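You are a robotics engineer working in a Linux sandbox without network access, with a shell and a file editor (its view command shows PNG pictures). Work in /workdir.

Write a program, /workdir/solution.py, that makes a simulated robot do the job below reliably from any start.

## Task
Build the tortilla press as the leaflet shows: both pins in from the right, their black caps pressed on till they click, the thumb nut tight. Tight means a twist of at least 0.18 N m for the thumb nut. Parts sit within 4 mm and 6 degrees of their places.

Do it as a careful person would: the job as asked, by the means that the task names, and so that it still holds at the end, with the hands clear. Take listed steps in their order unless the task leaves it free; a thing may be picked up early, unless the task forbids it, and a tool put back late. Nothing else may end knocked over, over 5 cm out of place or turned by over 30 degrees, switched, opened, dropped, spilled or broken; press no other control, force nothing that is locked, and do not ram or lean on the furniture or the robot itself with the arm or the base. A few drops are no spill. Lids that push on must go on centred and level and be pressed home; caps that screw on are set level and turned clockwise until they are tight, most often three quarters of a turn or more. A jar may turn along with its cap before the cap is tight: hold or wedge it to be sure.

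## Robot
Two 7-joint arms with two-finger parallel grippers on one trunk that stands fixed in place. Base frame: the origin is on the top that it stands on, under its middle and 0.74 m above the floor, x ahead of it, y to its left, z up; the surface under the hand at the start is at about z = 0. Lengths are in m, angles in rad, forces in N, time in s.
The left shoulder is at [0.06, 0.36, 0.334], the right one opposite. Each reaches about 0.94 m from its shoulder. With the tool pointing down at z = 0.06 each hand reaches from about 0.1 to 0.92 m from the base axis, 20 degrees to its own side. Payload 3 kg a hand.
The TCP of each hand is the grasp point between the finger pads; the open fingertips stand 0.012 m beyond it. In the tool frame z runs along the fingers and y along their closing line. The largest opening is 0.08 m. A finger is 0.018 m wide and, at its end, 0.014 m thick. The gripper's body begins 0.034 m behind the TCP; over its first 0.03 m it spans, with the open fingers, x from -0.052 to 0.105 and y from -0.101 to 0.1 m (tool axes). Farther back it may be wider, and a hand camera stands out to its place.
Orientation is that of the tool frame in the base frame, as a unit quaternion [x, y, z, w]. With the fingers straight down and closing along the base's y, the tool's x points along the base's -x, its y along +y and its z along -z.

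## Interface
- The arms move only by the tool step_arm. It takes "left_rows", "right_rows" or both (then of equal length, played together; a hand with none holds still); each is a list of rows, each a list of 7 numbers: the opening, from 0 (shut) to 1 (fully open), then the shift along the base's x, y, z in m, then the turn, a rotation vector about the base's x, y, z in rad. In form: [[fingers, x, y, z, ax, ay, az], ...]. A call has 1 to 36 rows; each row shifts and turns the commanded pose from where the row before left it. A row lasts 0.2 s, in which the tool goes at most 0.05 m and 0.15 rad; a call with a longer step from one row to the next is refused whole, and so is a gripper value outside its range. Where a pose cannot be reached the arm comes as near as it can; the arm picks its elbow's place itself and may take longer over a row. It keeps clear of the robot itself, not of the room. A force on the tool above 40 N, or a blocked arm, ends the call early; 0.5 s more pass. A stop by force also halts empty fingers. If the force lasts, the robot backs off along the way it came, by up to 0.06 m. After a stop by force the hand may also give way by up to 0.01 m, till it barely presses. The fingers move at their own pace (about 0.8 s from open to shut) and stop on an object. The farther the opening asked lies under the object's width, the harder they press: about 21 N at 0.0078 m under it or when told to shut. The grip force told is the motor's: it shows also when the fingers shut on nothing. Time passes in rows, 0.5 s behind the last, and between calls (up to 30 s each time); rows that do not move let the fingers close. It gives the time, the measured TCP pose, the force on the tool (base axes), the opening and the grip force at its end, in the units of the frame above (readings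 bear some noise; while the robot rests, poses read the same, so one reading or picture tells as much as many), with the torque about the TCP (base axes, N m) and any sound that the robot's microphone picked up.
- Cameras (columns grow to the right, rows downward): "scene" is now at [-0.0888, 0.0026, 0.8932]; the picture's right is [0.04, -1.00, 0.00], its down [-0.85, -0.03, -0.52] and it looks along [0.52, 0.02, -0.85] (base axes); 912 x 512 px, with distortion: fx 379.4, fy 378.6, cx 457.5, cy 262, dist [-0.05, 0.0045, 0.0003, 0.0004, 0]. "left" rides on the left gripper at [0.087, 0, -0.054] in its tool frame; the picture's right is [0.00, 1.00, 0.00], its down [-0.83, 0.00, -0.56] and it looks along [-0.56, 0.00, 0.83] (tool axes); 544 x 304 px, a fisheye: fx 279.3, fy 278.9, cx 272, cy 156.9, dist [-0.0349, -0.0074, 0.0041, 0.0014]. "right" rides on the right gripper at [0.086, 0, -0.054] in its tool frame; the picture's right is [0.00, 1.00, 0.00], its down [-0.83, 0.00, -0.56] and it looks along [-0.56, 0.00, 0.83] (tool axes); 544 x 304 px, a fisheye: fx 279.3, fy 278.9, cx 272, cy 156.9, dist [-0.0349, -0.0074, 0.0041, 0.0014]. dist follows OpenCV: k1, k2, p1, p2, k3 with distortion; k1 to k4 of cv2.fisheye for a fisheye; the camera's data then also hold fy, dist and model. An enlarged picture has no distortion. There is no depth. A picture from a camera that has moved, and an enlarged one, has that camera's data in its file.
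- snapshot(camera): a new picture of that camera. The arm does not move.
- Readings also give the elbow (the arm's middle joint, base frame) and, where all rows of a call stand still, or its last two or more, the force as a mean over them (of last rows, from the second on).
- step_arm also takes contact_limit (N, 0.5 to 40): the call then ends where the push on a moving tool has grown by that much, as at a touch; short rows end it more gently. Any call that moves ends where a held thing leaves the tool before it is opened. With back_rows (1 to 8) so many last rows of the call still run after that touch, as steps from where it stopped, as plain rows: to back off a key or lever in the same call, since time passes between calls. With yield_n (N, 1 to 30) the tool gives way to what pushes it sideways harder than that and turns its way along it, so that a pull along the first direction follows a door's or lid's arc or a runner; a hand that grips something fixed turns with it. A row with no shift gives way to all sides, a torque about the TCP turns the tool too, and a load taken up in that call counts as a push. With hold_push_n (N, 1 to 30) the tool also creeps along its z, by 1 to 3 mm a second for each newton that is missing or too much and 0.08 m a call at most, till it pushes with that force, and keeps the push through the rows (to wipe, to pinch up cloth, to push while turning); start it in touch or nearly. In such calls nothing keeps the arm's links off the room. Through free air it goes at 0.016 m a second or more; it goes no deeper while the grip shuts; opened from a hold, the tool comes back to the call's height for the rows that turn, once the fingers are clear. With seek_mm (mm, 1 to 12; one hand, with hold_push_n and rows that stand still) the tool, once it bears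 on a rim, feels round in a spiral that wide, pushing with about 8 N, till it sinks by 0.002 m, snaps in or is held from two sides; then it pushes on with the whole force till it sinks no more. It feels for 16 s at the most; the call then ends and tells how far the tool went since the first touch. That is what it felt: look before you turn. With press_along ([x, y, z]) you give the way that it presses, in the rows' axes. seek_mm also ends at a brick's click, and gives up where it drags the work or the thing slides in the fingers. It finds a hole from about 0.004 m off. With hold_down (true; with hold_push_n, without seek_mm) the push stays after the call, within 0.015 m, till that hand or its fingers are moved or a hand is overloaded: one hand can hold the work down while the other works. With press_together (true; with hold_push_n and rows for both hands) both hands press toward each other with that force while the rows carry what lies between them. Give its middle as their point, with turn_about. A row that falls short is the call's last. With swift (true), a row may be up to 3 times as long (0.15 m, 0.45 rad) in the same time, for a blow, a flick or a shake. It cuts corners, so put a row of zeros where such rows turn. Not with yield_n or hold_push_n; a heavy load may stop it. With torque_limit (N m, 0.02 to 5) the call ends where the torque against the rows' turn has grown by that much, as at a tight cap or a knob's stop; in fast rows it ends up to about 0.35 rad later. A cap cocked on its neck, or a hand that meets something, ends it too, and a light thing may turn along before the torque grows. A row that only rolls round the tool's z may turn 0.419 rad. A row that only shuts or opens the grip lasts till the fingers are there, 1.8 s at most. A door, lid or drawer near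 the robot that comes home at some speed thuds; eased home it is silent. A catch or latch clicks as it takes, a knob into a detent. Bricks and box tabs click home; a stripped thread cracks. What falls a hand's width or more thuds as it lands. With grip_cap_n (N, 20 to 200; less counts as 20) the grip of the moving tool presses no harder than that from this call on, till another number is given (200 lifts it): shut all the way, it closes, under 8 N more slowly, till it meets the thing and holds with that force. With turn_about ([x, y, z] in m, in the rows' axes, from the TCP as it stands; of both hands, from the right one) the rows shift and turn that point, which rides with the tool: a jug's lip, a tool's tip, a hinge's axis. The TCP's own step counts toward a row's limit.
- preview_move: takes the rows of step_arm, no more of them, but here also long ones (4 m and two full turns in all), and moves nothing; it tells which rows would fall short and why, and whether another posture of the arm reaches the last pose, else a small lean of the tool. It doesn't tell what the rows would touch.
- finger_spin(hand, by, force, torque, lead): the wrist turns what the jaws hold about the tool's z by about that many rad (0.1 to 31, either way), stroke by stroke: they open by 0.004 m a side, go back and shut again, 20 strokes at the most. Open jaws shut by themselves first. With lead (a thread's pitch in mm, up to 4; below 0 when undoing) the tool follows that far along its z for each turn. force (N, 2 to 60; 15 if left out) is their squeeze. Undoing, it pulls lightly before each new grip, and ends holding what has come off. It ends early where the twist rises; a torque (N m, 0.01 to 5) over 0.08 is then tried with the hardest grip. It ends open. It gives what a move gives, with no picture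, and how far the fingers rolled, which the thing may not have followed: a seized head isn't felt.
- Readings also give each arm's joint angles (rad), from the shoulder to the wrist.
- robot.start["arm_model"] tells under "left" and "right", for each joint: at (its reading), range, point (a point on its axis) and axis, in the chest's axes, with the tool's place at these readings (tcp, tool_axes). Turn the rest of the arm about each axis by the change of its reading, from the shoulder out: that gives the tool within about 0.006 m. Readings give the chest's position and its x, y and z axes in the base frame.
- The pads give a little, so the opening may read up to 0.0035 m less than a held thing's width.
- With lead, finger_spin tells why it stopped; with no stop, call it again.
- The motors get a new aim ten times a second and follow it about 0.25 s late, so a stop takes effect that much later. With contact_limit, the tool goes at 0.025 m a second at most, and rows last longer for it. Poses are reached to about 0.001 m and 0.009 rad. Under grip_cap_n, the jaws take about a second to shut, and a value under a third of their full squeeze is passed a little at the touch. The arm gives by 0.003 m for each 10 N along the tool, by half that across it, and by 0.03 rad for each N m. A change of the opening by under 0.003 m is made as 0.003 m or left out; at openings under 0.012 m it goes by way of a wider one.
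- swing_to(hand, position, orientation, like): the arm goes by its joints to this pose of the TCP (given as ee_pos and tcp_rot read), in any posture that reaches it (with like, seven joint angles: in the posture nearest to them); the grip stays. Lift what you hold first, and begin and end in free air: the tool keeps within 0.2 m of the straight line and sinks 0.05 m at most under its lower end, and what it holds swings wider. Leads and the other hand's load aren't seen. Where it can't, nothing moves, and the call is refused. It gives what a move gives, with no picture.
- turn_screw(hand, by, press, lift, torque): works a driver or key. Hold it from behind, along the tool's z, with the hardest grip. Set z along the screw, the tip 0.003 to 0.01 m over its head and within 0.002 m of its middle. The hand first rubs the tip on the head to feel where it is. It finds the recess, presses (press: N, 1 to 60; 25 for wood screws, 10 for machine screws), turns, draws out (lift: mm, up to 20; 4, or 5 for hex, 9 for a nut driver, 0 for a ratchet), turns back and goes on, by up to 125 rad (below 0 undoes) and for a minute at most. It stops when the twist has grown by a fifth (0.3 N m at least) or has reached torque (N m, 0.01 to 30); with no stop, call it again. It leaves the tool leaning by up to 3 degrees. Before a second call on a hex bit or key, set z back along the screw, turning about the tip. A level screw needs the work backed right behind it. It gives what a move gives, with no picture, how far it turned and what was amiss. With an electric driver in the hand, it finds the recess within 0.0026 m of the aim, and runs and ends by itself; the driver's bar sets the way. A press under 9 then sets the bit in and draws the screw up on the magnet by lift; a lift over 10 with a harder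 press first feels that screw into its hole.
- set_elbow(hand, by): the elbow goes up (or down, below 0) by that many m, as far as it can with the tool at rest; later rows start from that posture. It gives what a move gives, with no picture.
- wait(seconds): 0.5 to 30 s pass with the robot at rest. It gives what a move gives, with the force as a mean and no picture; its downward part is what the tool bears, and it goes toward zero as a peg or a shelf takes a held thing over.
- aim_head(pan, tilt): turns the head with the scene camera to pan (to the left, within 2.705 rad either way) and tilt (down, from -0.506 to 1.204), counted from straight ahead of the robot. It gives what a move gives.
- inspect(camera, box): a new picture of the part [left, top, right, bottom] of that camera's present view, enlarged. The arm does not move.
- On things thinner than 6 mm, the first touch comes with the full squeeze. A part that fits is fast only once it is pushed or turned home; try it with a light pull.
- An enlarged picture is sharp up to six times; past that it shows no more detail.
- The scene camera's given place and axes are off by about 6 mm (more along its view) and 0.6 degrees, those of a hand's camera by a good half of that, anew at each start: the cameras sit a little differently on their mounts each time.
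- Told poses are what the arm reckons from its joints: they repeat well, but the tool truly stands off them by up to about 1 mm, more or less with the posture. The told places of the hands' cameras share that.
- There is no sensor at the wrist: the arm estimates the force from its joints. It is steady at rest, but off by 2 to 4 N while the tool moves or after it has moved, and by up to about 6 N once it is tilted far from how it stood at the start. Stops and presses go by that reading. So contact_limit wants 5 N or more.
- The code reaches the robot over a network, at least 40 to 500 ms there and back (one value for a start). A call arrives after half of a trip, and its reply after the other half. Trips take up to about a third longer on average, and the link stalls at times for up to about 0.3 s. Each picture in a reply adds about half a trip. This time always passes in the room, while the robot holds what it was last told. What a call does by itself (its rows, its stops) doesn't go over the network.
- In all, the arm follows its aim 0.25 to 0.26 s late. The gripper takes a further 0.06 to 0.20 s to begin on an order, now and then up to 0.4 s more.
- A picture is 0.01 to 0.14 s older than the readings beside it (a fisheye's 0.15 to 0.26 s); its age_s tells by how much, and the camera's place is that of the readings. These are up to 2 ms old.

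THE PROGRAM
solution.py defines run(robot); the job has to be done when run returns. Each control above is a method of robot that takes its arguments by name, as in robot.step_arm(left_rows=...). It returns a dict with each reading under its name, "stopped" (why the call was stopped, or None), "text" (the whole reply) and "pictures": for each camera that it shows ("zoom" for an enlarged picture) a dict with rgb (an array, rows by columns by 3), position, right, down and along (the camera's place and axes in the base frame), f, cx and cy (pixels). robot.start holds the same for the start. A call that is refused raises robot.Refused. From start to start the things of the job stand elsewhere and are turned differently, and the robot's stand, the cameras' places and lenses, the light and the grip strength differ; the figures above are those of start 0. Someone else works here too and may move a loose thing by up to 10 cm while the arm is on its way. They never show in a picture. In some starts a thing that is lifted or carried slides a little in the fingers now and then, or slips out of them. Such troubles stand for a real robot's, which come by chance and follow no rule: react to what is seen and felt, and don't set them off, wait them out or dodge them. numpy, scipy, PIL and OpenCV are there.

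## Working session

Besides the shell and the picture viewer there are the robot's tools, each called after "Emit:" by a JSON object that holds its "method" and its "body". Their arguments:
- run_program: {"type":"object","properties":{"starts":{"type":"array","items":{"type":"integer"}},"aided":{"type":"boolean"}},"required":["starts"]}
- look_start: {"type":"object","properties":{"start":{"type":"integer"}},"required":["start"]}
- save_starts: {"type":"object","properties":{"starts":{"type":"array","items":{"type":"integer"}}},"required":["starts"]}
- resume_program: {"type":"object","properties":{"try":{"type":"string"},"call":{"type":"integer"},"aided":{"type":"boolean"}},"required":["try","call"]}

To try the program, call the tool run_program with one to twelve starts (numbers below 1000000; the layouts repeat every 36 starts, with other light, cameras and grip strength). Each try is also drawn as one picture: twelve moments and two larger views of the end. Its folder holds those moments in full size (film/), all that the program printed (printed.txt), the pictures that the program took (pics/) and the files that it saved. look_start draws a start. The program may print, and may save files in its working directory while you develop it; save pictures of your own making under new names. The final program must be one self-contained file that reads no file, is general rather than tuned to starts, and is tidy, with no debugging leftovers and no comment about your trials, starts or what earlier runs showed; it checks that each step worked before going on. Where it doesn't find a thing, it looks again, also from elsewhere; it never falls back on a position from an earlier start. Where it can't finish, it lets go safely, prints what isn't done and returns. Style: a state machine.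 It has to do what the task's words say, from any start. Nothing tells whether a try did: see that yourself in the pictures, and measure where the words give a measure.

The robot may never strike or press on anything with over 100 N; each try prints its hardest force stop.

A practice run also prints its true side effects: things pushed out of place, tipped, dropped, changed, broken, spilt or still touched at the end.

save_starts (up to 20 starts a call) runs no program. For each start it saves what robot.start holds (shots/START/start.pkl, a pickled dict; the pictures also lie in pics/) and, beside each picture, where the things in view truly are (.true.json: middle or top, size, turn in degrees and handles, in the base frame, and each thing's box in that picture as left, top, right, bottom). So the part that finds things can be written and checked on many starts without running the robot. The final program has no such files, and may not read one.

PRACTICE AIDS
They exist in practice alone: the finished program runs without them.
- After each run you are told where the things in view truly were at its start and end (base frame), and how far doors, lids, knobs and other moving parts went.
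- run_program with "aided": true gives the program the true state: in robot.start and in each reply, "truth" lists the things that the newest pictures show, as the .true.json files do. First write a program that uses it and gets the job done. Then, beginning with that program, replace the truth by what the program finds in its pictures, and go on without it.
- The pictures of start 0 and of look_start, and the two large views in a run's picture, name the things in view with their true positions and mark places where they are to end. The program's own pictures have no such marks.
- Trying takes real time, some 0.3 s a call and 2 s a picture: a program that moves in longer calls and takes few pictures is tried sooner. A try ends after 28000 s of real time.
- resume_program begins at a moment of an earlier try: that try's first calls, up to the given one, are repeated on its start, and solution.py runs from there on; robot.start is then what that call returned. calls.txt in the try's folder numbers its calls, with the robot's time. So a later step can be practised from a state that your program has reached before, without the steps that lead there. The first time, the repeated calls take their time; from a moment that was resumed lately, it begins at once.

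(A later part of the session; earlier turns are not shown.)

```bash
cd /workdir; cat > dev/unused.py <<'EOF'
import ast,re,collections
src=open('/workdir/dev/sol.py').read(); tree=ast.parse(src)
loads=collections.Counter(); attrs=collections.Counter()
for n in ast.walk(tree):
    if isinstance(n,ast.Name) and isinstance(n.ctx,ast.Load): loads[n.id]+=1
    if isinstance(n,ast.Attribute) and isinstance(n.ctx,ast.Load): attrs[n.attr]+=1
for n in tree.body:
    names=[n.name] if isinstance(n,(ast.FunctionDef,ast.ClassDef)) else [x.id for t in getattr(n,'targets',[]) for x in ast.walk(t) if isinstance(x,ast.Name) and isinstance(x.ctx,ast.Store)] if isinstance(n,ast.Assign) else [a.asname or a.name for a in n.names] if isinstance(n,(ast.Import,ast.ImportFrom)) else []
    for k in names:
        if not loads[k]: print('global',k)
    if isinstance(n,ast.ClassDef):
        for m in n.body:
            if isinstance(m,ast.FunctionDef) and not attrs[m.name] and not m.name.startswith('__'): print('method',n.name,m.name)
for n in ast.walk(tree):
    if isinstance(n,ast.Attribute) and isinstance(n.ctx,ast.Store) and not attrs[n.attr]: print('attr',n.attr,n.lineno)
    if isinstance(n,ast.FunctionDef):
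        st={x.id for x in ast.walk(n) if isinstance(x,ast.Name) and isinstance(x.ctx,ast.Store)}|{a.arg for a in n.args.args}
        ld={x.id for x in ast.walk(n) if isinstance(x,ast.Name) and isinstance(x.ctx,ast.Load)}
        if st-ld-{'_','self'}: print('local',n.name,st-ld-{'_','self'})
import builtins
defined=set(dir(builtins))|{x.id for x in ast.walk(tree) if isinstance(x,ast.Name) and isinstance(x.ctx,ast.Store)}|{x.arg for x in ast.walk(tree) if isinstance(x,ast.arg)}|{x.name for x in ast.walk(tree) if isinstance(x,(ast.FunctionDef,ast.ClassDef,ast.ExceptHandler))}|{a.asname or a.name for x in ast.walk(tree) if isinstance(x,(ast.Import,ast.ImportFrom)) for a in x.names}
print('undefined',set(loads)-defined)
EOF
python3 dev/unused.py; awk 'length>120 {print FILENAME": "$0}' src/*.py
```

```text
method View on_level
undefined set()
src/20_parts.py:                 [Hold(Y, 8, CENTRE, (0, 0, 80), (0, 0, 15), 24 * Z), Hold(Y, 8, CENTRE, (0, 0, 90), slide=68 * Z, spare=True)])
src/20_parts.py:                   Hold(Y, 8, CENTRE, (0, 0, 45), (0, 0, -22), 20 * Z, True), Hold(Y, 18, (0, 0, 42), (0, 0, 5), spare=True)])
src/20_parts.py:            (Z, X, -Z), True, (), HALF_TURNS[:1], [Hold(Y, 18, CENTRE, (0, 0, 7), slide=3 * Z), Hold(Z, 18, CENTRE, (5, 5, 0))])
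src/20_parts.py:              [Hold(X, 28, CENTRE, (0, 55, 7), slide=48 * Y), Hold(Z, 14, CENTRE, (14, 55, 0), slide=48 * Y, spare=True)])
src/20_parts.py: POST_BOARD.seats = {kind: [placed(80, y, z) for y in (90, 30, -30, -90)] for kind, z in ((TALL_POST, 67), (SHORT_POST, 40))}
src/30_fit.py:             traces = [trace(view, body, Solids.join([screen, view.screen] + [b.solids for b in bodies if b is not body]))
src/30_fit.py:                 weight *= min(1, EDGE_COUNT / max(weight.sum(), 1)) / max(EDGE_SPREAD, 0.08 * span, MODEL_SPREAD * scale) ** 2
src/30_fit.py:                 weighted -= weighted @ shared @ np.linalg.solve(np.eye(3) + shared.T * weight @ shared, shared.T * weight)
src/35_world.py:         sockets = [seat[:2, 3] for kind in (SHORT_POST, DOWEL) if not self.seats(thing.kind) for seat in self.seats(kind)]
src/40_find.py:         edges, colour, worth = support(thing, views, screen, max(MM, 0.009 * kind.radius), rivals if kind is DOWEL else None)
src/70_grasps.py:         yield frame(spot - turned[turned[:, 2] < turned[:, 2].min() + 2 * MM].mean(0), rotation), number / 2, (yaw, number)
src/70_grasps.py:             cost = max(first.cost, second.cost) + 0.3 * min(first.cost, second.cost) if second else first.cost + DEAD_END
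src/70_grasps.py:     options = [(origin, usual), (origin, thing.kind.holds), *((skewed, usual) for skewed in skewed_origins(origin, thing))]
src/80_survey.py:             middles = [np.array([x, base.position[1] + y * arm.side, 0]) for x in (0.27, 0.46, 0.66) for y in (0.19, 0.39)]
src/90_job.py:         return self.give_up if self.effort > PATIENCE and state in (self.choose, self.search, self.carry, self.verify) else state
src/90_job.py:             if all(plan.cost > EASY_COST for plan, _ in plans) and (plan := plan_move(self.cell, part, site, self.beside)):
```

```bash
cd /workdir && ls && wc -l src/*.py && awk 'length>120 {print FILENAME": "FNR": "$0}' src/*.py && python3 dev/unused.py; head -30 src/10_geometry.py; grep -n "on_level" -r src dev/*.py | head
```

```text
build.py
cfg.py
dev
exp
lg.sh
mo.py
mont.py
ov.py
pics
runs
shots
solution.py
src
src_035
src_045
src_046
src_047
start0
tr.py
v
   333 src/10_geometry.py
   244 src/20_parts.py
   191 src/30_fit.py
    83 src/35_world.py
   545 src/40_find.py
   111 src/50_arm.py
   380 src/60_motion.py
   422 src/70_grasps.py
   178 src/80_survey.py
   138 src/85_sight.py
   585 src/90_job.py
  3210 total
src/20_parts.py: 184:                 [Hold(Y, 8, CENTRE, (0, 0, 80), (0, 0, 15), 24 * Z), Hold(Y, 8, CENTRE, (0, 0, 90), slide=68 * Z, spare=True)])
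src/20_parts.py: 187:                   Hold(Y, 8, CENTRE, (0, 0, 45), (0, 0, -22), 20 * Z, True), Hold(Y, 18, (0, 0, 42), (0, 0, 5), spare=True)])
src/20_parts.py: 189:            (Z, X, -Z), True, (), HALF_TURNS[:1], [Hold(Y, 18, CENTRE, (0, 0, 7), slide=3 * Z), Hold(Z, 18, CENTRE, (5, 5, 0))])
src/20_parts.py: 193:              [Hold(X, 28, CENTRE, (0, 55, 7), slide=48 * Y), Hold(Z, 14, CENTRE, (14, 55, 0), slide=48 * Y, spare=True)])
src/20_parts.py: 214: POST_BOARD.seats = {kind: [placed(80, y, z) for y in (90, 30, -30, -90)] for kind, z in ((TALL_POST, 67), (SHORT_POST, 40))}
src/30_fit.py: 152:             traces = [trace(view, body, Solids.join([screen, view.screen] + [b.solids for b in bodies if b is not body]))
src/30_fit.py: 172:                 weight *= min(1, EDGE_COUNT / max(weight.sum(), 1)) / max(EDGE_SPREAD, 0.08 * span, MODEL_SPREAD * scale) ** 2
src/30_fit.py: 186:                 weighted -= weighted @ shared @ np.linalg.solve(np.eye(3) + shared.T * weight @ shared, shared.T * weight)
src/35_world.py: 39:         sockets = [seat[:2, 3] for kind in (SHORT_POST, DOWEL) if not self.seats(thing.kind) for seat in self.seats(kind)]
src/40_find.py: 432:         edges, colour, worth = support(thing, views, screen, max(MM, 0.009 * kind.radius), rivals if kind is DOWEL else None)
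src/70_grasps.py: 325:         yield frame(spot - turned[turned[:, 2] < turned[:, 2].min() + 2 * MM].mean(0), rotation), number / 2, (yaw, number)
src/70_grasps.py: 404:             cost = max(first.cost, second.cost) + 0.3 * min(first.cost, second.cost) if second else first.cost + DEAD_END
src/70_grasps.py: 415:     options = [(origin, usual), (origin, thing.kind.holds), *((skewed, usual) for skewed in skewed_origins(origin, thing))]
src/80_survey.py: 68:             middles = [np.array([x, base.position[1] + y * arm.side, 0]) for x in (0.27, 0.46, 0.66) for y in (0.19, 0.39)]
src/90_job.py: 50:         return self.give_up if self.effort > PATIENCE and state in (self.choose, self.search, self.carry, self.verify) else state
src/90_job.py: 93:             if all(plan.cost > EASY_COST for plan, _ in plans) and (plan := plan_move(self.cell, part, site, self.beside)):
method View on_level
undefined set()
import itertools
from collections import Counter, namedtuple
from functools import cache, cached_property, partial

import cv2
import numpy as np
from scipy.sparse.csgraph import dijkstra
from scipy.spatial import cKDTree
from scipy.spatial.transform import Rotation

MM = 1e-3
DEG = np.pi / 180
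X, Y, Z = np.eye(3)


# ---------------------------------------------------------------- geometry

def unit(v):
    return v / np.maximum(np.linalg.norm(v, axis=-1, keepdims=True), 1e-12)


def turn(vector):
    """Rotation matrix of a rotation vector."""
    return cv2.Rodrigues(np.asarray(vector, float))[0]


def turn_vector(rotation):
    return Rotation.from_matrix(rotation).as_rotvec()


src/30_fit.py:71:    def on_level(self, pixels, height):
dev/sol.py:648:    def on_level(self, pixels, height):
```

```bash
cd /workdir && cat build.py && sed -n 60,85p src/30_fit.py && sed -n 140,191p src/30_fit.py && sed -n 150,244p src/20_parts.py
```

```text
import glob,sys
src=''.join(open(f).read() for f in sorted(glob.glob('/workdir/src/*.py')))
open('/workdir/dev/sol.py','w').write(src)
if len(sys.argv)>1:
    extra='' if sys.argv[1]=='-' else '\n\n'+open(sys.argv[1]).read()
    open('/workdir/solution.py','w').write(src+extra)
        pose = self.pose
        local = (points - pose[:3, 3]) @ pose[:3, :3]
        return self.f * local[..., :2] / np.maximum(local[..., 2:], 1e-3) + self.centre

    def contains(self, pixels, margin=2):
        return ((pixels > margin) & (pixels < self.size - 1 - margin)).all(-1)

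    def rays(self, pixels):
        local = np.c_[(pixels - self.centre) / self.f, np.ones(len(pixels))]
        return unit(local @ self.pose[:3, :3].T)

    def on_level(self, pixels, height):
        rays = self.rays(pixels)
        return self.eye + rays * ((height - self.eye[2]) / np.minimum(rays[:, 2:], -1e-3))

    def scale(self, point):
        """Pixels per metre at that point."""
        pose = self.pose
        return self.f / max((point - pose[:3, 3]) @ pose[:3, 2], 0.02)

    def colours(self, pixels, blur):
        """The picture at these pixels (a 2-D array of them), smoothed and lifted off black."""
        low = np.clip(pixels.min((0, 1)) - 3 * blur, 0, self.size - 2).astype(int)
        high = np.clip(pixels.max((0, 1)) + 3 * blur + 2, low + 2, self.size).astype(int)
        patch = self.rgb[low[1]:high[1], low[0]:high[0]].astype(np.float32)
        patch = cv2.GaussianBlur(patch, (4 * blur + 1,) * 2, blur)
Match = namedtuple('Match', 'view body')


def fit(matches, free, screen, reaches, steps=2):
    """Adjust the `free` estimates until the bodies' edges lie on those in the views.

    `reaches` are the shrinking search distances in metres. Some errors are shared by all edges of
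    a body: its outline may be a little larger or smaller, and a rider has some play."""
    slots = {id(e): slice(6 * i, 6 * i + 6) for i, e in enumerate(free)}
    bodies = list({id(m.body): m.body for m in matches}.values())
    for stage, reach in enumerate(reaches):
        if stage % 2 == 0:
            traces = [trace(view, body, Solids.join([screen, view.screen] + [b.solids for b in bodies if b is not body]))
                      for view, body in matches]
        for _ in range(steps):
            hessian, gradient = np.zeros((6 * len(free),) * 2), np.zeros(6 * len(free))
            for estimate in free:
                slot = slots[id(estimate)]
                hessian[slot, slot] += estimate.info
                gradient[slot] += estimate.info @ step_between(estimate.pose, estimate.prior)
            for (view, body), edges in zip(matches, traces):
                if len(edges.points) < 4:
                    continue
                camera = view.pose
                axes, eye = camera[:3, :3], camera[:3, 3]
                points = apply(body.pose, edges.points)
                local = (points - eye) @ axes
                flat = local[:, :2] / local[:, 2:]
                scale = view.f / np.median(local[:, 2])
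                span = np.clip(reach * scale, 2.0, 60.0)
                offset, strength = find_edges(view, view.f * flat + view.centre, edges.normals, span)
                weight = strength / (1 + (offset / max(0.3 * span, 0.8)) ** 2) ** 2
                weight *= min(1, EDGE_COUNT / max(weight.sum(), 1)) / max(EDGE_SPREAD, 0.08 * span, MODEL_SPREAD * scale) ** 2
                pull = view.f / local[:, 2:] * np.c_[edges.normals, -(edges.normals * flat).sum(1)]
                world = pull @ axes.T
                rows = np.zeros((len(points), len(gradient)))
                for mover in free:
                    if body is mover or body in mover.riders:
                        rows[:, slots[id(mover)]] = np.c_[world, cross(points - mover.position, world)]
                if id(view.stance) in slots:
                    rows[:, slots[id(view.stance)]] = -np.c_[world, cross(points - eye, world)]
                if id(view.mount) in slots:
                    rows[:, slots[id(view.mount)]] = -np.c_[pull, cross(local, pull)]
                play = PLAY * any(body in mover.riders for mover in free)
                shared = scale * np.c_[play * edges.normals, BEVEL * edges.outer]
                weighted = rows.T * weight
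                weighted -= weighted @ shared @ np.linalg.solve(np.eye(3) + shared.T * weight @ shared, shared.T * weight)
                hessian += weighted @ rows
                gradient += weighted @ offset
            change = np.linalg.solve(hessian, gradient)
            for estimate in free:
                estimate.move_to(nudged(estimate.pose, change[slots[id(estimate)]]))
    shape = Shape(4).box((-116.8, 116.8), (-11, 11), (-11, 11))
    shape.spacing = 1.5
    shape.lathe([(3.8, 11), (3.8, 51.3), (2.8, 52.3)], (102.7, 0))
    return shape.hole(np.array([-104.1, 11, 0]), Y, 8.9).hole(np.array([-104.1, -11, 0]), -Y, 8.9)


def tube_shape(profile, bore):
    """A tube whose ends are alike; the profile is that of its upper end."""
    shape = Shape(1.3).lathe([(radius, -height) for radius, height in profile[::-1]] + profile)
    return shape.hole(Z * profile[-1][1], Z, bore).hole(-Z * profile[-1][1], -Z, bore)


LIGHT_WOOD, SHADED_WOOD = (0, 0, -0.2), (0, -0.02, -0.45)
DARK_WOOD, RED_WOOD = (0.12, 0.06, -0.83), (0.24, -0.02, -0.6)
GREY, PAPER, STEEL = (-0.21, 0.3, -0.28), (-0.15, 0.24, -0.05), (-0.16, 0.26, -0.2)
BLACK, RED, BRASS = (-0.16, 0.3, -0.98), (0.75, 0.2, -0.8), (0.09, -0.65, -0.7)
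CENTRE = (0, 0, 0)
QUARTER_TURN = [spin(Z, np.pi / 2)]
BASE = Kind('base', base_shape(), None, step=4 * MM)
POST_BOARD = Kind('post board', post_board_shape(), GREY, lookalikes=HALF_TURNS[2:])
PIN_BOARD = Kind('pin board', pin_board_shape(), GREY, lookalikes=HALF_TURNS[2:])
LEAFLET = Kind('leaflet', leaflet_shape(), PAPER, step=6 * MM)
TALL_POST = Kind('tall post', post_shape(22, 82, 68), DARK_WOOD, (Z, X, Y), False, HALF_TURNS[2:], QUARTER_TURN,
                 [Hold(X, 26, CENTRE, (0, 11, 41), (0, 0, 24), 12 * Z),
                  Hold(Y, 22, CENTRE, (13, 0, 41), (0, 0, 24), 12 * Z),
                  Hold(X, 26, CENTRE, (0, 11, 41), (0, 0, -15), 18 * Z, True),
                  Hold(Y, 22, CENTRE, (13, 0, 41), (0, 0, -15), 18 * Z, True), *tenon_holds(82)])
SHORT_POST = Kind('short post', post_shape(24, 28, 10), DARK_WOOD, (Z, X, Y, -Z), False, HALF_TURNS[2:], QUARTER_TURN,
                  [Hold(X, 26, CENTRE, (0, 12, 14), slide=5 * Z), Hold(Y, 24, CENTRE, (13, 0, 14), slide=5 * Z),
                   Hold(Z, 46, (0, 0, -9), (7, 7, 0)), *tenon_holds(28)])
PLATE = Kind('plate', plate_shape(), RED_WOOD, step=6 * MM,
             holds=[Hold(X, 30, (-16.3, 0, 21), (0, 70, 11), (-16.3, 0, 26)),
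                    Hold(X, 30, (-16.3, 0, 21), (0, 70, 11), (-16.3, 0, 23), 36 * Y, True)])
LONG_PIN = Kind('long pin', pin_shape(186), STEEL, (X,), True, (), HALF_TURNS[:1],
                [Hold(Y, 8, CENTRE, (0, 0, 80), (0, 0, 15), 24 * Z), Hold(Y, 8, CENTRE, (0, 0, 90), slide=68 * Z, spare=True)])
SHORT_PIN = Kind('short pin', pin_shape(96), STEEL, (X,), True, (), HALF_TURNS[:1],
                 [Hold(Y, 8, CENTRE, (0, 0, 35), (0, 0, 12), 10 * Z),
                  Hold(Y, 8, CENTRE, (0, 0, 45), (0, 0, -22), 20 * Z, True), Hold(Y, 18, (0, 0, 42), (0, 0, 5), spare=True)])
CAP = Kind('cap', Shape(1).lathe([(8, -9), (9, -8), (9, 7), (7, 9)]).hole(-9 * Z, -Z, 10), BLACK,
           (Z, X, -Z), True, (), HALF_TURNS[:1], [Hold(Y, 18, CENTRE, (0, 0, 7), slide=3 * Z), Hold(Z, 18, CENTRE, (5, 5, 0))])
DOWEL = Kind('dowel', Shape(1).lathe([(3.8, -18), (5, -16.5), (5, 16.5), (3.8, 18)]), SHADED_WOOD, (Z, X), True,
             HALF_TURNS[:1], (), [Hold(Y, 10, CENTRE, (0, 0, 16.5), (0, 0, 9), 4 * Z), Hold(Z, 36, CENTRE, (3, 3, 0))])
BLOCK = Kind('block', block_shape(), DARK_WOOD, (Z, X), False, HALF_TURNS, (),
             [Hold(X, 28, CENTRE, (0, 55, 7), slide=48 * Y), Hold(Z, 14, CENTRE, (14, 55, 0), slide=48 * Y, spare=True)])
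LEVER = Kind('lever', lever_shape(), LIGHT_WOOD, (Z,), False, (),
             [end @ spin(X, roll * np.pi / 2) for roll in range(4) for end in (np.eye(4), HALF_TURNS[2])][1:],
             [Hold(Y, 22, CENTRE, (116, 0, 11), (10, 0, 0), 60 * X),
              Hold(Z, 22, CENTRE, (90, 11, 0), (10, 0, 0), 60 * X, True)], 6 * MM)
STUD_HOLD = Hold(X, 7.6, (102.7, 0, 32), (0, 0, 19), slide=6 * Z)
GRIP = Kind('red grip', tube_shape([(13, 14), (12, 15)], 9.3), RED, (Z, X), True, HALF_TURNS[:1], (),
            [Hold(Y, 26, CENTRE, (0, 0, 15), (0, 0, 2), 7 * Z), Hold(Z, 30, CENTRE, (9, 9, 0))])
NUT = Kind('thumb nut', tube_shape([(13.8, 6)], 8.7), BRASS, (Z, X), True, (), (),
           [Hold(Y, 27.6, CENTRE, (3, 0, 6)), Hold(Z, 12, CENTRE, (12, 12, 0), spare=True)])
PINS = LONG_PIN, SHORT_PIN
RODS = *PINS, LEVER, BLOCK
HEADS = {LONG_PIN: 80.5 * MM, SHORT_PIN: 35.5 * MM, LEVER: 13 * MM}
PEGGED = TALL_POST, SHORT_POST, DOWEL, BLOCK


def placed(x, y, z, rotation=None):
    return frame(np.array([x, y, z]) * MM, rotation)


HEAD_LEFT = turn(-np.pi / 2 * X)
POST_BOARD.seats = {kind: [placed(80, y, z) for y in (90, 30, -30, -90)] for kind, z in ((TALL_POST, 67), (SHORT_POST, 40))}
PIN_BOARD.seats = {LONG_PIN: [placed(130, 4, 22, HEAD_LEFT)], SHORT_PIN: [placed(75, -28, 22, HEAD_LEFT)],
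                   DOWEL: [placed(-120, y, 24) for y in (-45, -95)]}

Step = namedtuple('Step', 'name kind seat way run short anchor')


def step(name, kind, seat, way, run, short=0, anchor=None):
    """One part of the leaflet: its seat on the base, and the way and length (mm) of its going in.
    The fingers let go of it `short` of its seat. `anchor` names the part that it goes into or onto."""
    return Step(name, kind, seat, way, run * MM, short * MM, anchor)


STEPS = [
    step('left tall post', TALL_POST, placed(-98, 23.5, 73), -Z, 18),
    step('right tall post', TALL_POST, placed(-98, -23.5, 73), -Z, 18),
    step('left short post', SHORT_POST, placed(102.3, 68, 46), -Z, 18),
    step('right short post', SHORT_POST, placed(102.3, -68, 46), -Z, 18),
    step('plate', PLATE, placed(24.3, 0, 42), -Z, 28, 3.5),
    step('long pin', LONG_PIN, placed(102.3, -1, 42, HEAD_LEFT), -Y, 174, 90, 'left short post'),
    step('cap of the long pin', CAP, placed(102.3, -91, 42, HEAD_LEFT.T), Y, 13, 0, 'long pin'),
    step('left dowel', DOWEL, placed(8, 38, 74), -Z, 18, 0, 'plate'),
    step('right dowel', DOWEL, placed(8, -38, 74), -Z, 18, 0, 'plate'),
    step('pressure block', BLOCK, placed(8, 0, 81), -Z, 18, 0, 'plate'),
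    step('lever', LEVER, placed(6.1, 0, 99), -Z, 26),
    step('short pin', SHORT_PIN, placed(-98, -1.5, 99.5, HEAD_LEFT), -Y, 84, 37, 'left tall post'),
    step('cap of the short pin', CAP, placed(-98, -46.5, 99.5, HEAD_LEFT.T), Y, 13, 0, 'short pin'),
    step('red grip', GRIP, placed(108.8, 0, 125), -Z, 41, 34, 'lever'),
    step('thumb nut', NUT, placed(108.8, 0, 146), -Z, 11, 8.5, 'red grip'),
]
STEPS_BY_NAME = {step.name: step for step in STEPS}
```

```bash
cd /workdir && cat src/90_job.py
```

```text
# ---------------------------------------------------------------- the job

ENTRY_GAP = 4 * MM
BRACING_RUN = 18 * MM
SEATED = 3.5 * MM
TOUCH = 8
LIGHT_TOUCH = 5
SEATING_PUSH = 12
CAP_PUSH = 32
NUT_TWIST = 0.18
SURE_TWIST = NUT_TWIST + 0.025
NUT_LEAD = 1.25 * MM
NUT_TRAVEL = 7.5 * MM
NUT_HOLD = 7.3 * MM
NUT_OPENING = 44 * MM
SWEEP = 50 * DEG
PATIENCE = 120
PARTS = [*PINS, TALL_POST, TALL_POST, PLATE, LEVER, BLOCK, GRIP, NUT, SHORT_POST, SHORT_POST, CAP, CAP, DOWEL, DOWEL]


class Job:
    """The state machine. Each state is a method that returns the next one.

    `placed` tells that the present part has been let go in the press, `secured` that a cap has clicked or the
    nut is tight. `risked` is a tool pose that will be shunned if trying it leads to trouble."""

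    def __init__(self, robot):
        self.cell = Cell(robot)
        self.world, self.arm = self.cell.world, self.cell.right
        self.built, self.effort, self.retries = {}, 0, 0
        self.part = self.plan = self.seen = self.bracing = self.beside = self.wrench = self.risked = None
        self.direct = self.placed = self.secured = False

    def run(self):
        state = self.survey_table
        while state:
            state = self.advance(state)
        if len(self.built) < len(STEPS):
            print('Not done:', ', '.join(step.name for step in STEPS[len(self.built):]))

    def advance(self, state):
        self.effort += 1
        try:
            state = state()
        except Trouble as trouble:
            print('Trouble:', trouble)
            return self.recover if self.effort < 1.2 * PATIENCE else None
        return self.give_up if self.effort > PATIENCE and state in (self.choose, self.search, self.carry, self.verify) else state

    @property
    def step(self):
        return STEPS[len(self.built)]

    def loose(self):
        """The parts that would serve for the present step."""
        return [thing for thing in self.world.all(self.step.kind) if thing not in self.built.values()]

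    def seat(self, step):
        """The step's site with the part all the way in, following the part that it goes into."""
        base = self.world.base.pose
        site = Site(base @ step.seat, base[:3, :3] @ step.way, step.run + ENTRY_GAP)
        if step.anchor:
            meant = base @ STEPS_BY_NAME[step.anchor].seat
            mouth = site.mouth(step.kind)
            shift = apply(self.built[step.anchor].pose @ inverse(meant), mouth) - mouth
            site = site._replace(pose=shifted(site.pose, shift - site.way * (shift @ site.way)))
        return site

    def goal(self):
        """The site where the fingers are to let go of the present part."""
        site, short = self.seat(self.step), self.step.short
        return site._replace(pose=shifted(site.pose, -site.way * short), run=site.run - short)

    # -------- finding and taking a part

    def survey_table(self):
        self.effort += PATIENCE // 4
        hunt(self.cell, PARTS, survey(self.cell))
        for thing in self.world.things:
            if thing.kind.holds:
                thing.pose = self.world.at_rest(thing, 3 * MM)
        self.world.surveyed, self.effort = True, 0
        return self.choose

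    def choose(self):
        """Choose a part for the present step, and plan its way."""
        known, site, plans = self.part in self.loose(), self.goal(), []
        parts = [self.part] if known else sorted(self.loose(), key=lambda part: distance(part.pose, site.pose))
        self.plan_bracing()
        for part in parts:
            if all(plan.cost > EASY_COST for plan, _ in plans) and (plan := plan_move(self.cell, part, site, self.beside)):
                plans.append((plan, part))
        if not plans:
            self.part = parts[0] if parts else None
            return self.drag if known else self.search
        self.plan, self.part = min(plans, key=lambda pair: pair[0].cost)
        self.arm, self.seen, self.direct, self.retries = self.plan.arm, self.part.pose, self.plan.site is site, 0
        return self.approach

    def approach(self):
        """Come over the part and look at it from two heights."""
        arm, part, pick = self.arm, self.part, self.plan.pick
        arm.other.park()
        arm.grip(pick.opening)
        self.risked = pick.tool
        arm.travel(pick.empty, backed(pick.tool, HOVER))
        stance, views = Estimate(), []
        for height in (HOVER, HOVER / 2):
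            if views:
                arm.exits = [arm.aim]
                arm.go(backed(part.pose @ inverse(self.seen) @ pick.tool, height))
            views.append(arm.look(around(part.corners, 8 * MM), stance))
            if not resight(self.world, part, views):
                self.world.misses.append(part.position)
                raise Trouble(f'the {self.step.name} is not where it was')
            if differ(self.seen, part.pose, 4 * MM, 7 * DEG):
                self.risked = None
                arm.withdraw()
                return self.choose
        return self.grasp

    def grasp(self):
        arm, part, plan = self.arm, self.part, self.plan
        change = part.pose @ inverse(self.seen)
        tool = change @ plan.pick.tool
        if distance(arm.aim, backed(tool, HOVER / 2)) > MM:
            arm.go(backed(tool, HOVER / 2))
        arm.move(tool, contact_limit=TOUCH, settle=3)
        if distance(arm.pose, tool) > 2.5 * MM:
            raise Trouble(f'the hand did not get to the {self.step.name}')
        if plan.origin.askew:
            arm.grip(plan.grasp.width + 2 * MM)
        arm.grip(0)
        if not -4 * MM < arm.width - plan.grasp.width < 3 * MM:
            raise Trouble(f'the fingers did not get hold of the {self.step.name}')
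        part.pose = as_gripped(part.pose, arm.pose @ inverse(tool) @ change @ plan.origin.pose, arm.pose)
        arm.hold(part)
        if on_its_side(part.kind, plan.origin.pose) and not on_its_side(part.kind, plan.site.pose):
            return self.roll
        self.risked, arm.exits = None, [plan.origin.above @ arm.aim]
        if plan.origin.way[2] > -0.9:
            arm.exits.insert(0, plan.origin.entry @ arm.aim)
        arm.withdraw()
        return self.carry

    def roll(self):
        """Roll the lever upright by its stud, while its other end stays down."""
        arm, start = self.arm, self.part.pose
        for share in ROLL_SHARES:
            if arm.move(rolled(start, share) @ inverse(arm.load.grasp), contact_limit=2 * TOUCH):
                self.cell.shunned.append(self.risked)
                break
        self.risked = None
        self.let_go()
        return self.search

    def drag(self):
        """Draw a part that the fingers cannot get round into the open."""
        plan = plan_drag(self.cell, self.part)
        if not plan:
            self.effort += PATIENCE // 6
            raise Trouble(f'there is no way to take the {self.step.name}')
        arm, visit, shift = plan
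        self.arm, self.risked = arm, visit.tool
        arm.other.park()
        self.come_behind(arm, visit, 6 * MM * Z - shift)
        arm.move(shifted(arm.aim, -10 * MM * Z), 2 * MM, contact_limit=LIGHT_TOUCH)
        arm.move(shifted(arm.aim, -1.6 * MM * Z))
        arm.move(shifted(arm.aim, shift), 4 * MM, contact_limit=2 * TOUCH)
        self.part.pose, self.risked = shifted(self.part.pose, shift), None
        arm.aim, arm.exits = arm.pose, [backed(arm.pose, HOVER)]
        arm.withdraw()
        return self.search

    # -------- putting it in

    def look_at_load(self, mouth=None):
        """Check how the part sits in the fingers; gives the hand's view, which also takes in the mouth."""
        arm, part = self.arm, self.part
        points = np.r_[part.corners, part.corners - 20 * MM * Z if mouth is None else around(mouth[None], 45 * MM)]
        view = arm.look(around(points, 5 * MM))
        if not sight_load(arm, view):
            raise Trouble(f'the {self.step.name} is not seen in the fingers')
        return view

    def place_as_held(self, site, beside=None):
        """How the hand can bring its load to the site, or None."""
        held = Grasp(inverse(self.arm.load.grasp), self.plan.grasp.width, 0, None)
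        return Access(self.cell, self.part, site, [held], beside, 2 * MM).best(self.arm)

    def go_over(self, site, place):
        self.plan, self.risked = self.plan._replace(site=site, place=place), place.tool
        self.arm.travel(place.loaded, site.above @ place.tool)
        self.risked = None

    def carry(self):
        self.look_at_load()
        if not (contact(self.arm)[:, 2] < 9 * MM).any():
            return self.lower
        self.plan_bracing()
        site, beside = (self.goal(), self.beside) if self.direct else (self.plan.site, None)
        place = self.place_as_held(site, beside)
        if not place:
            return self.set_aside
        self.go_over(site, place)
        return self.lay_down if not self.direct else self.brace if beside else self.line_up

    def set_aside(self):
        """Take the part to a lay-by, to be grasped anew."""
        self.arm.other.park()
        rests = [Y, -Y] if on_its_side(self.part.kind, self.part.pose) else self.part.kind.rests
        options = [(site, place) for site in lay_bys(self.world, self.part, rests)
                   for place in [self.place_as_held(site)] if place]
        if not options:
            return self.lower
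        self.go_over(*min(options, key=lambda option: option[1].cost))
        return self.lay_down

    def lower(self):
        """Put the part down on whatever is under it."""
        arm = self.arm
        arm.exits = [arm.aim]
        arm.move(shifted(arm.aim, -Z * self.part.corners[:, 2].min()), contact_limit=LIGHT_TOUCH)
        arm.load = None
        arm.grip(arm.width + 8 * MM)
        arm.withdraw()
        return self.search

    def tool_for(self, site):
        """The pose of the tool in which its load is at the site."""
        return self.part.kind.matched(site.pose, self.part.pose) @ inverse(self.arm.load.grasp)

    def lay_down(self):
        arm, site = self.arm, self.plan.site
        sight_load(arm, arm.look(around(self.part.corners, 15 * MM)))
        tool, arm.exits = self.tool_for(site), [arm.aim]
        arm.go(site.above @ tool, settle=0)
        arm.move(shifted(tool, -Z * 0.5 * MM), contact_limit=TOUCH, settle=2)
        self.let_go()
        return self.choose

    def line_up(self):
        """Bring the part before its hole, measuring it against the press."""
        arm, step, views = self.arm, self.step, []
        arm.exits = [arm.aim]
        for _ in range(3):
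            views = views[:1] + [self.look_at_load(self.goal().mouth(step.kind))]
            head = witness(self.cell)
            if register(self.world, views, head, arm if step.kind is LEVER else None) < PLAIN:
                return self.find_press
            if step.anchor and self.confirm_built(step.anchor, [*views, head]) < PLAIN and step.kind in (GRIP, NUT):
                self.risked = self.plan.place.tool
                raise Trouble(f'the {step.anchor} is not seen in its place')
            views[-1].screen = Solids.join([views[-1].screen, self.part.solids])
            site = self.goal()
            tool = site.entry @ self.tool_for(site)
            if differ(self.tool_for(site), self.plan.place.tool, 12 * MM, 7 * DEG):
                raise Trouble(f'the {step.name} has to be brought in another way')
            change = distance(arm.aim, tool)
            if change > 0.3 * MM:
                arm.go(tool)
            if change < 1.5 * MM:
                break
        self.plan = self.plan._replace(site=site)
        return self.insert

    def still_to_go(self, site):
        return (site.pose[:3, 3] - self.part.position) @ site.way

    def insert(self):
        """Bring the part home. Only a touch may come on the lever's stud: a push would lift the tall posts out."""
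        arm, site, kind = self.arm, self.plan.site, self.step.kind
        arm.exits.insert(0, arm.aim)
        self.cell.sounds = ''
        home = shifted(arm.aim, site.way * (self.still_to_go(site) + 0.5 * MM))
        touch, enough = CAP_PUSH / 2 if kind is CAP else TOUCH, self.step.run / 2 if kind in PEGGED else SEATED
        if kind is PLATE:
            self.lead_plate()
        arm.move(home, 5 * MM, 2, contact_limit=touch)
        if self.still_to_go(site) > enough and kind in (*PINS, CAP):
            arm.go(shifted(arm.aim, -site.way * ENTRY_GAP))
            if kind is CAP:
                self.back_pin()
            arm.move(home, 5 * MM, 2, contact_limit=touch)
        if self.still_to_go(site) > enough and kind in PEGGED:
            arm.move(home, 2.5 * MM, 2, contact_limit=SEATING_PUSH)
        if self.still_to_go(site) > enough and kind in PEGGED:
            arm.feel_in(site.way, SEATING_PUSH)
            arm.exits[0] = shifted(arm.aim, site.way * (self.still_to_go(site) - site.run))
        if self.still_to_go(site) > enough or arm.empty:
            raise Trouble(f'the {self.step.name} does not go in')
        if kind is CAP:
            self.press_cap()
        elif kind is GRIP:
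            self.centre_lever()
        self.placed = True
        self.let_go()
        if kind is GRIP:
            self.part.pose = self.seat(self.step).pose
        return self.push_pin if kind in PINS else self.verify

    def lead_plate(self):
        """Ease the plate's tongue in between the short posts: one edge first, then the other beside it."""
        arm, underside = self.arm, self.part.pose @ placed(0, 0, -10)
        tool = inverse(underside) @ arm.aim
        for y, z, roll in ((2.5, 1, 0), (2.5, -4.5, 5), (-1.2, -4.5, 5), (-1.2, -11, 0)):
            if arm.move(underside @ placed(-2.5, y, z, turn(X * roll * DEG)) @ tool, 3 * MM, 1, contact_limit=TOUCH):
                raise Trouble('the plate catches on a post')

    def centre_lever(self):
        """The lever and its posts have play: lead its end to its proper place by the part on its stud."""
        arm, lever = self.arm, self.built['lever']
        shift = ((self.world.base.pose @ self.step.seat)[:3, 3] - self.part.position) * (1, 1, 0)
        if np.linalg.norm(shift) > MM:
            arm.move(shifted(arm.aim, shift), 2 * MM, 2, contact_limit=TOUCH)
            lever.pose = self.world.base.pose @ STEPS_BY_NAME['lever'].seat

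    def let_go(self):
        arm = self.arm
        arm.load, arm.exits = None, [backed(arm.aim, HOVER)]
        arm.grip(self.plan.place.opening)
        arm.withdraw()

    # -------- pins, caps and the nut

    def behind(self, arm, thing, run, pose):
        """How the arm can set its shut fingertips against the head of a pin at that pose, coming from `run` away."""
        visit = Access(self.cell, thing, Site(pose, -pose[:3, 2], run), presses_of(thing.kind)).best(arm)
        if not visit:
            raise Trouble(f'the {arm.name} hand cannot get behind the {thing.kind.name}')
        return visit

    def come_behind(self, arm, visit, back):
        """Shut the fingers and bring them to that shift from where they are to press."""
        arm.grip(0)
        arm.travel(visit.loaded, shifted(visit.tool, back + RISE * Z))
        arm.exits = [arm.aim]
        arm.go(shifted(visit.tool, back))

    def push_pin(self):
        arm = self.arm = self.cell.left
        arm.other.park()
        pin, seat = self.part, self.seat(self.step)
        run = self.still_to_go(seat) + 2 * ENTRY_GAP
        visit = self.behind(arm, pin, run, seat.pose)
        self.come_behind(arm, visit, -seat.way * run)
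        arm.move(shifted(visit.tool, seat.way * 2 * MM), 5 * MM, 2, contact_limit=TOUCH)
        pin.pose = shifted(seat.pose, seat.way * min(step_between(visit.tool, arm.pose)[:3] @ seat.way, 0))
        arm.exits = [backed(shifted(arm.aim, -seat.way * 10 * MM), HOVER / 2)]
        arm.withdraw()
        return self.verify

    def plan_bracing(self):
        """While a cap is pressed on, the left hand is to back its pin."""
        self.beside = None
        if self.step.kind is CAP:
            seat = self.seat(STEPS_BY_NAME[self.step.anchor])
            self.bracing = self.behind(self.cell.left, self.built[self.step.anchor], BRACING_RUN, seat.pose)
            self.beside = self.cell.left.solids_at(self.bracing.empty, self.bracing.tool, 0)

    def brace(self):
        arm, way = self.cell.left, self.seat(self.step).way
        self.come_behind(arm, self.bracing, way * BRACING_RUN)
        arm.exits.insert(0, arm.aim)
        self.back_pin()
        return self.line_up

    def back_pin(self):
        """Set the left fingertips against the head of the pin, pushing it home if it has come out."""
        arm = self.cell.left
        arm.move(self.bracing.tool, 5 * MM, 2, contact_limit=TOUCH)
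        if distance(arm.pose, self.bracing.tool) > SEATED:
            raise Trouble(f'the {self.step.anchor} cannot be pushed home')

    def press_cap(self):
        """Squeeze cap and pin between the hands, little by little, until the cap snaps on."""
        cell, way, strokes = self.cell, self.plan.site.way, 0
        while 'snap' not in cell.sounds and -self.arm.force @ way < CAP_PUSH and strokes < 12:
            cell.squeeze(way * 2 * MM)
            strokes += 1
        self.secured = 'snap' in cell.sounds
        cell.squeeze(-way * (2 * strokes + 1) * MM)
        cell.left.withdraw()
        if not self.secured:
            raise Trouble(f'the {self.step.name} does not click')

    def reach_nut(self):
        """Come over the nut, upright and closing across the lever, with the most room to roll."""
        arm, seat = self.arm, self.world.base.pose @ self.step.seat
        tools = np.array([shifted(seat @ twin @ spin(Y, np.pi), NUT_HOLD * Z) for twin in (np.eye(4), HALF_TURNS[2])])
        arm.grip(NUT_OPENING)
        postures, strains = arm.postures(backed(tools, HOVER), arm.obstacles())
        best = (np.abs(postures[:, 6] - arm.model.middle[6]) + 9 * np.isinf(strains)).argmin()
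        arm.travel(postures[best], backed(tools[best], HOVER))
        self.wrench, arm.exits = tools[best], [arm.aim]
        return self.centre_nut if self.secured else self.screw_nut

    def stroke(self, height, start, end):
        """Take hold of the nut, roll it clockwise and let go; gives the twist that the fingers bore at the end."""
        arm, tool = self.arm, backed(self.wrench, height)
        arm.go(tool @ spin(Z, start), settle=0)
        arm.grip(0)
        self.placed = arm.width > NUT.holds[0].width - 3 * MM
        if not self.placed or arm.move(tool @ spin(Z, end), settle=2):
            raise Trouble('the thumb nut has left the fingers')
        twist = arm.twist
        arm.grip(NUT_OPENING)
        return twist - arm.twist

    def screw_nut(self):
        """Run the nut most of the way down in long strokes."""
        top = min(self.still_to_go(self.seat(self.step)), NUT_TRAVEL)
        for height in np.arange(top, NUT_LEAD, -NUT_LEAD * SWEEP / np.pi):
            self.stroke(height, -SWEEP, SWEEP)
        self.part.pose = self.world.base.pose @ self.step.seat
        return self.tighten_nut

    def tighten_nut(self):
        """Go on in short strokes, by turns to either side, till the nut has borne the twist more than once.
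        The strokes end at ever different angles to the nut's flats."""
        twists, resisted = np.zeros(0), 0
        while (twists > SURE_TWIST).sum() < 3 and resisted < 14 and len(twists) < 80:
            end = SWEEP - len(twists) % 2 * 60 * DEG - len(twists) * 11 % 30 * DEG
            twists = np.r_[twists, self.stroke(0, end - (20 if resisted > 1 else 35) * DEG, end)]
            resisted = (twists > NUT_TWIST / 2).sum()
        self.secured = resisted > 2 and (twists.max() > SURE_TWIST or self.spin_nut())
        if self.secured:
            return self.centre_nut
        self.effort += PATIENCE // 5
        if resisted < 5:
            return self.upend_nut
        raise Trouble('the thumb nut does not get tight')

    def spin_nut(self):
        """Let the wrist try the twist with its hardest grip; tells whether the nut bore it."""
        arm = self.arm
        arm.go(self.wrench)
        stopped = arm.command('finger_spin', hand=arm.name, by=2, force=60, torque=SURE_TWIST)
        arm.aim = arm.pose
        return 'torque asked for' in str(stopped)

    def upend_nut(self):
        """A nut that spins freely has not taken the thread: it is to go on the other way up."""
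        self.arm.withdraw()
        self.part.pose, self.placed = self.part.pose @ HALF_TURNS[0], False
        return self.choose

    def centre_nut(self):
        """The lever and its posts have play: set them right by closing on the nut, lengthwise and crosswise."""
        arm = self.arm
        roll = arm.model.solve(self.wrench, arm.posture)[0][0, 6] - arm.model.middle[6]
        for angle in -np.sign(roll) * np.pi / 2, 0:
            arm.go(self.wrench @ spin(Z, angle))
            arm.grip(0)
            arm.grip(NUT_OPENING)
        arm.withdraw()
        return self.verify

    # -------- checking

    def likely_poses(self, step, merit):
        """Where a part that was put into the press may sit: within the play that it has, or part of the way in."""
        seat = self.seat(step)
        shifts = [0 * X, -2 * seat.way, 2 * seat.way, -4 * seat.way, 3 * X, -3 * X, 3 * Y, -3 * Y]
        if step.name not in self.built:
            proud = [-seat.way * length for length in np.arange(6, seat.run / MM, 3)]
            shifts += sorted(proud, key=lambda shift: merit(shifted(seat.pose, shift * MM)))[-2:]
            depth = self.still_to_go(seat) / MM
            shifts.sort(key=lambda shift: abs(shift @ seat.way + depth) > max(depth / 2, 4.5))
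        swung = [seat.pose @ placed(x - 104, 0, 0, turn(Z * yaw * DEG)) @ placed(104, 0, 0)
                 for x in (0, 3, -3) for yaw in np.arange(-6, 6.1, 0.5) if step.kind is LEVER]
        return sorted(swung, key=merit)[:-4:-1] + [shifted(seat.pose, shift * MM) for shift in shifts]

    def confirm_built(self, name, views):
        """Fit a part that should be in its place; gives how well the views show it."""
        step, part = STEPS_BY_NAME[name], self.built.get(name, self.part)
        screen, seat, fits = self.world.solids(part), self.seat(step).pose, []
        for pose in self.likely_poses(step, lambda pose: promise(Thing(part.kind, pose), views, screen)):
            guess = Thing(part.kind, pose).believe(np.array([1, 1, 0.4]) * MM, np.array([0.4, 0.4, 1.5]) * DEG)
            guess.score = confirm(guess, views, screen, [3, 2, 1.5, 1, 0.7]) - 15 * min(distance(pose, seat), 5 * MM)
            fits.append(guess)
            if guess.score > SURE:
                break
        best = max(fits, key=lambda guess: guess.score)
        part.pose = best.pose if best.score > PLAIN else seat
        return best.score

    def in_place(self):
        step = self.step
        off, askew = step.kind.misfit(self.part.pose, self.seat(step).pose)
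        if step.kind is CAP and not self.secured:
            return False
        if step.kind is NUT:
            off = distance(self.part.pose, self.world.base.pose @ step.seat) * self.secured
        return off < SEATED and askew < 4 * DEG if step.kind is not PLATE else off + 0.04 * askew < 2.6 * MM

    def verify(self):
        """See where the part has come to sit; while that leaves a doubt, look from other sides."""
        arm, part, step, views, sightings = self.arm, self.part, self.step, [], [(PLAIN, self.part.pose)]
        for _ in range(3):
            if views:
                arm.stand_to_see(part.position, 0.17 + part.kind.radius, None, 35 * DEG, [part], views)
            views.append(arm.look(around(part.corners, 35 * MM)))
            pair = [views[-1], witness(self.cell)]
            if register(self.world, pair[:1], pair[1]) < PLAIN:
                return self.find_press
            if step.anchor:
                self.confirm_built(step.anchor, pair)
            sightings.append((self.confirm_built(step.name, pair), part.pose))
            if sightings[-1][0] > PLAIN and self.in_place():
                return self.reach_nut if step.kind is NUT and not self.secured else self.tick_off
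        score, part.pose = max(sightings, key=lambda sighting: sighting[0])
        print(f'The {step.name} is not seen in its place')
        if self.secured and (step.kind is CAP or score <= PLAIN):
            return self.tick_off
        if score > PLAIN and step.kind in (*PINS, NUT):
            return self.reach_nut if step.kind is NUT else self.push_pin
        self.placed = False
        return self.choose if score > PLAIN else self.search

    def tick_off(self):
        self.built[self.step.name] = self.part
        self.world.base.riders.append(self.part)
        self.placed = self.secured = False
        self.effort = 0
        return self.choose if len(self.built) < len(STEPS) else self.finish

    def finish(self):
        self.cell.park()

    # -------- when something has gone wrong

    def recover(self):
        """Get the hands into free air, and go on from what has become of the part."""
        arm, part = self.arm, self.part
        if arm.load and arm.empty:
            arm.load = self.risked = None
            part.pose = shifted(part.pose, Z * (self.world.level_under(part) - part.corners[:, 2].min()))
            self.placed = self.secured or distance(part.pose, self.goal().pose) < self.goal().run + RISE
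        if self.risked is not None:
            self.cell.shunned.append(self.risked)
        self.risked = None
        if not arm.load and arm.opening == 0 and not arm.empty:
            arm.grip(arm.width + 8 * MM)
        arm.other.withdraw()
        if arm.load and self.secured:
            self.placed = True
            self.let_go()
        arm.withdraw()
        if self.effort > PATIENCE:
            return self.give_up
        if arm.load:
            self.retries += 1
            return self.carry if self.retries % 3 else self.set_aside
        return self.verify if self.placed else self.search if self.world.surveyed else self.survey_table

    def search(self):
        """Look for the present part afresh."""
        others = [thing for thing in self.loose() if thing is not self.part]
        if self.part in self.loose():
            seek(self.cell, self.part)
        elif not others:
            hunt(self.cell, [self.step.kind], scene_views(self.cell))
        self.part = next((thing for thing in self.loose() if thing not in others), None)
        if not self.loose():
            self.effort += PATIENCE // 3
            raise Trouble(f'the {self.step.name} is not to be found')
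        return self.choose

    def find_press(self):
        print('The press is not where it was')
        for arm in (self.arm.other, self.arm):
            arm.withdraw()
        seek_press(self.cell)
        self.effort += PATIENCE // 12
        return self.carry if self.arm.load else self.verify

    def give_up(self):
        return self.set_aside if self.arm.load else self.finish


def run(robot):
    Job(robot).run()
```

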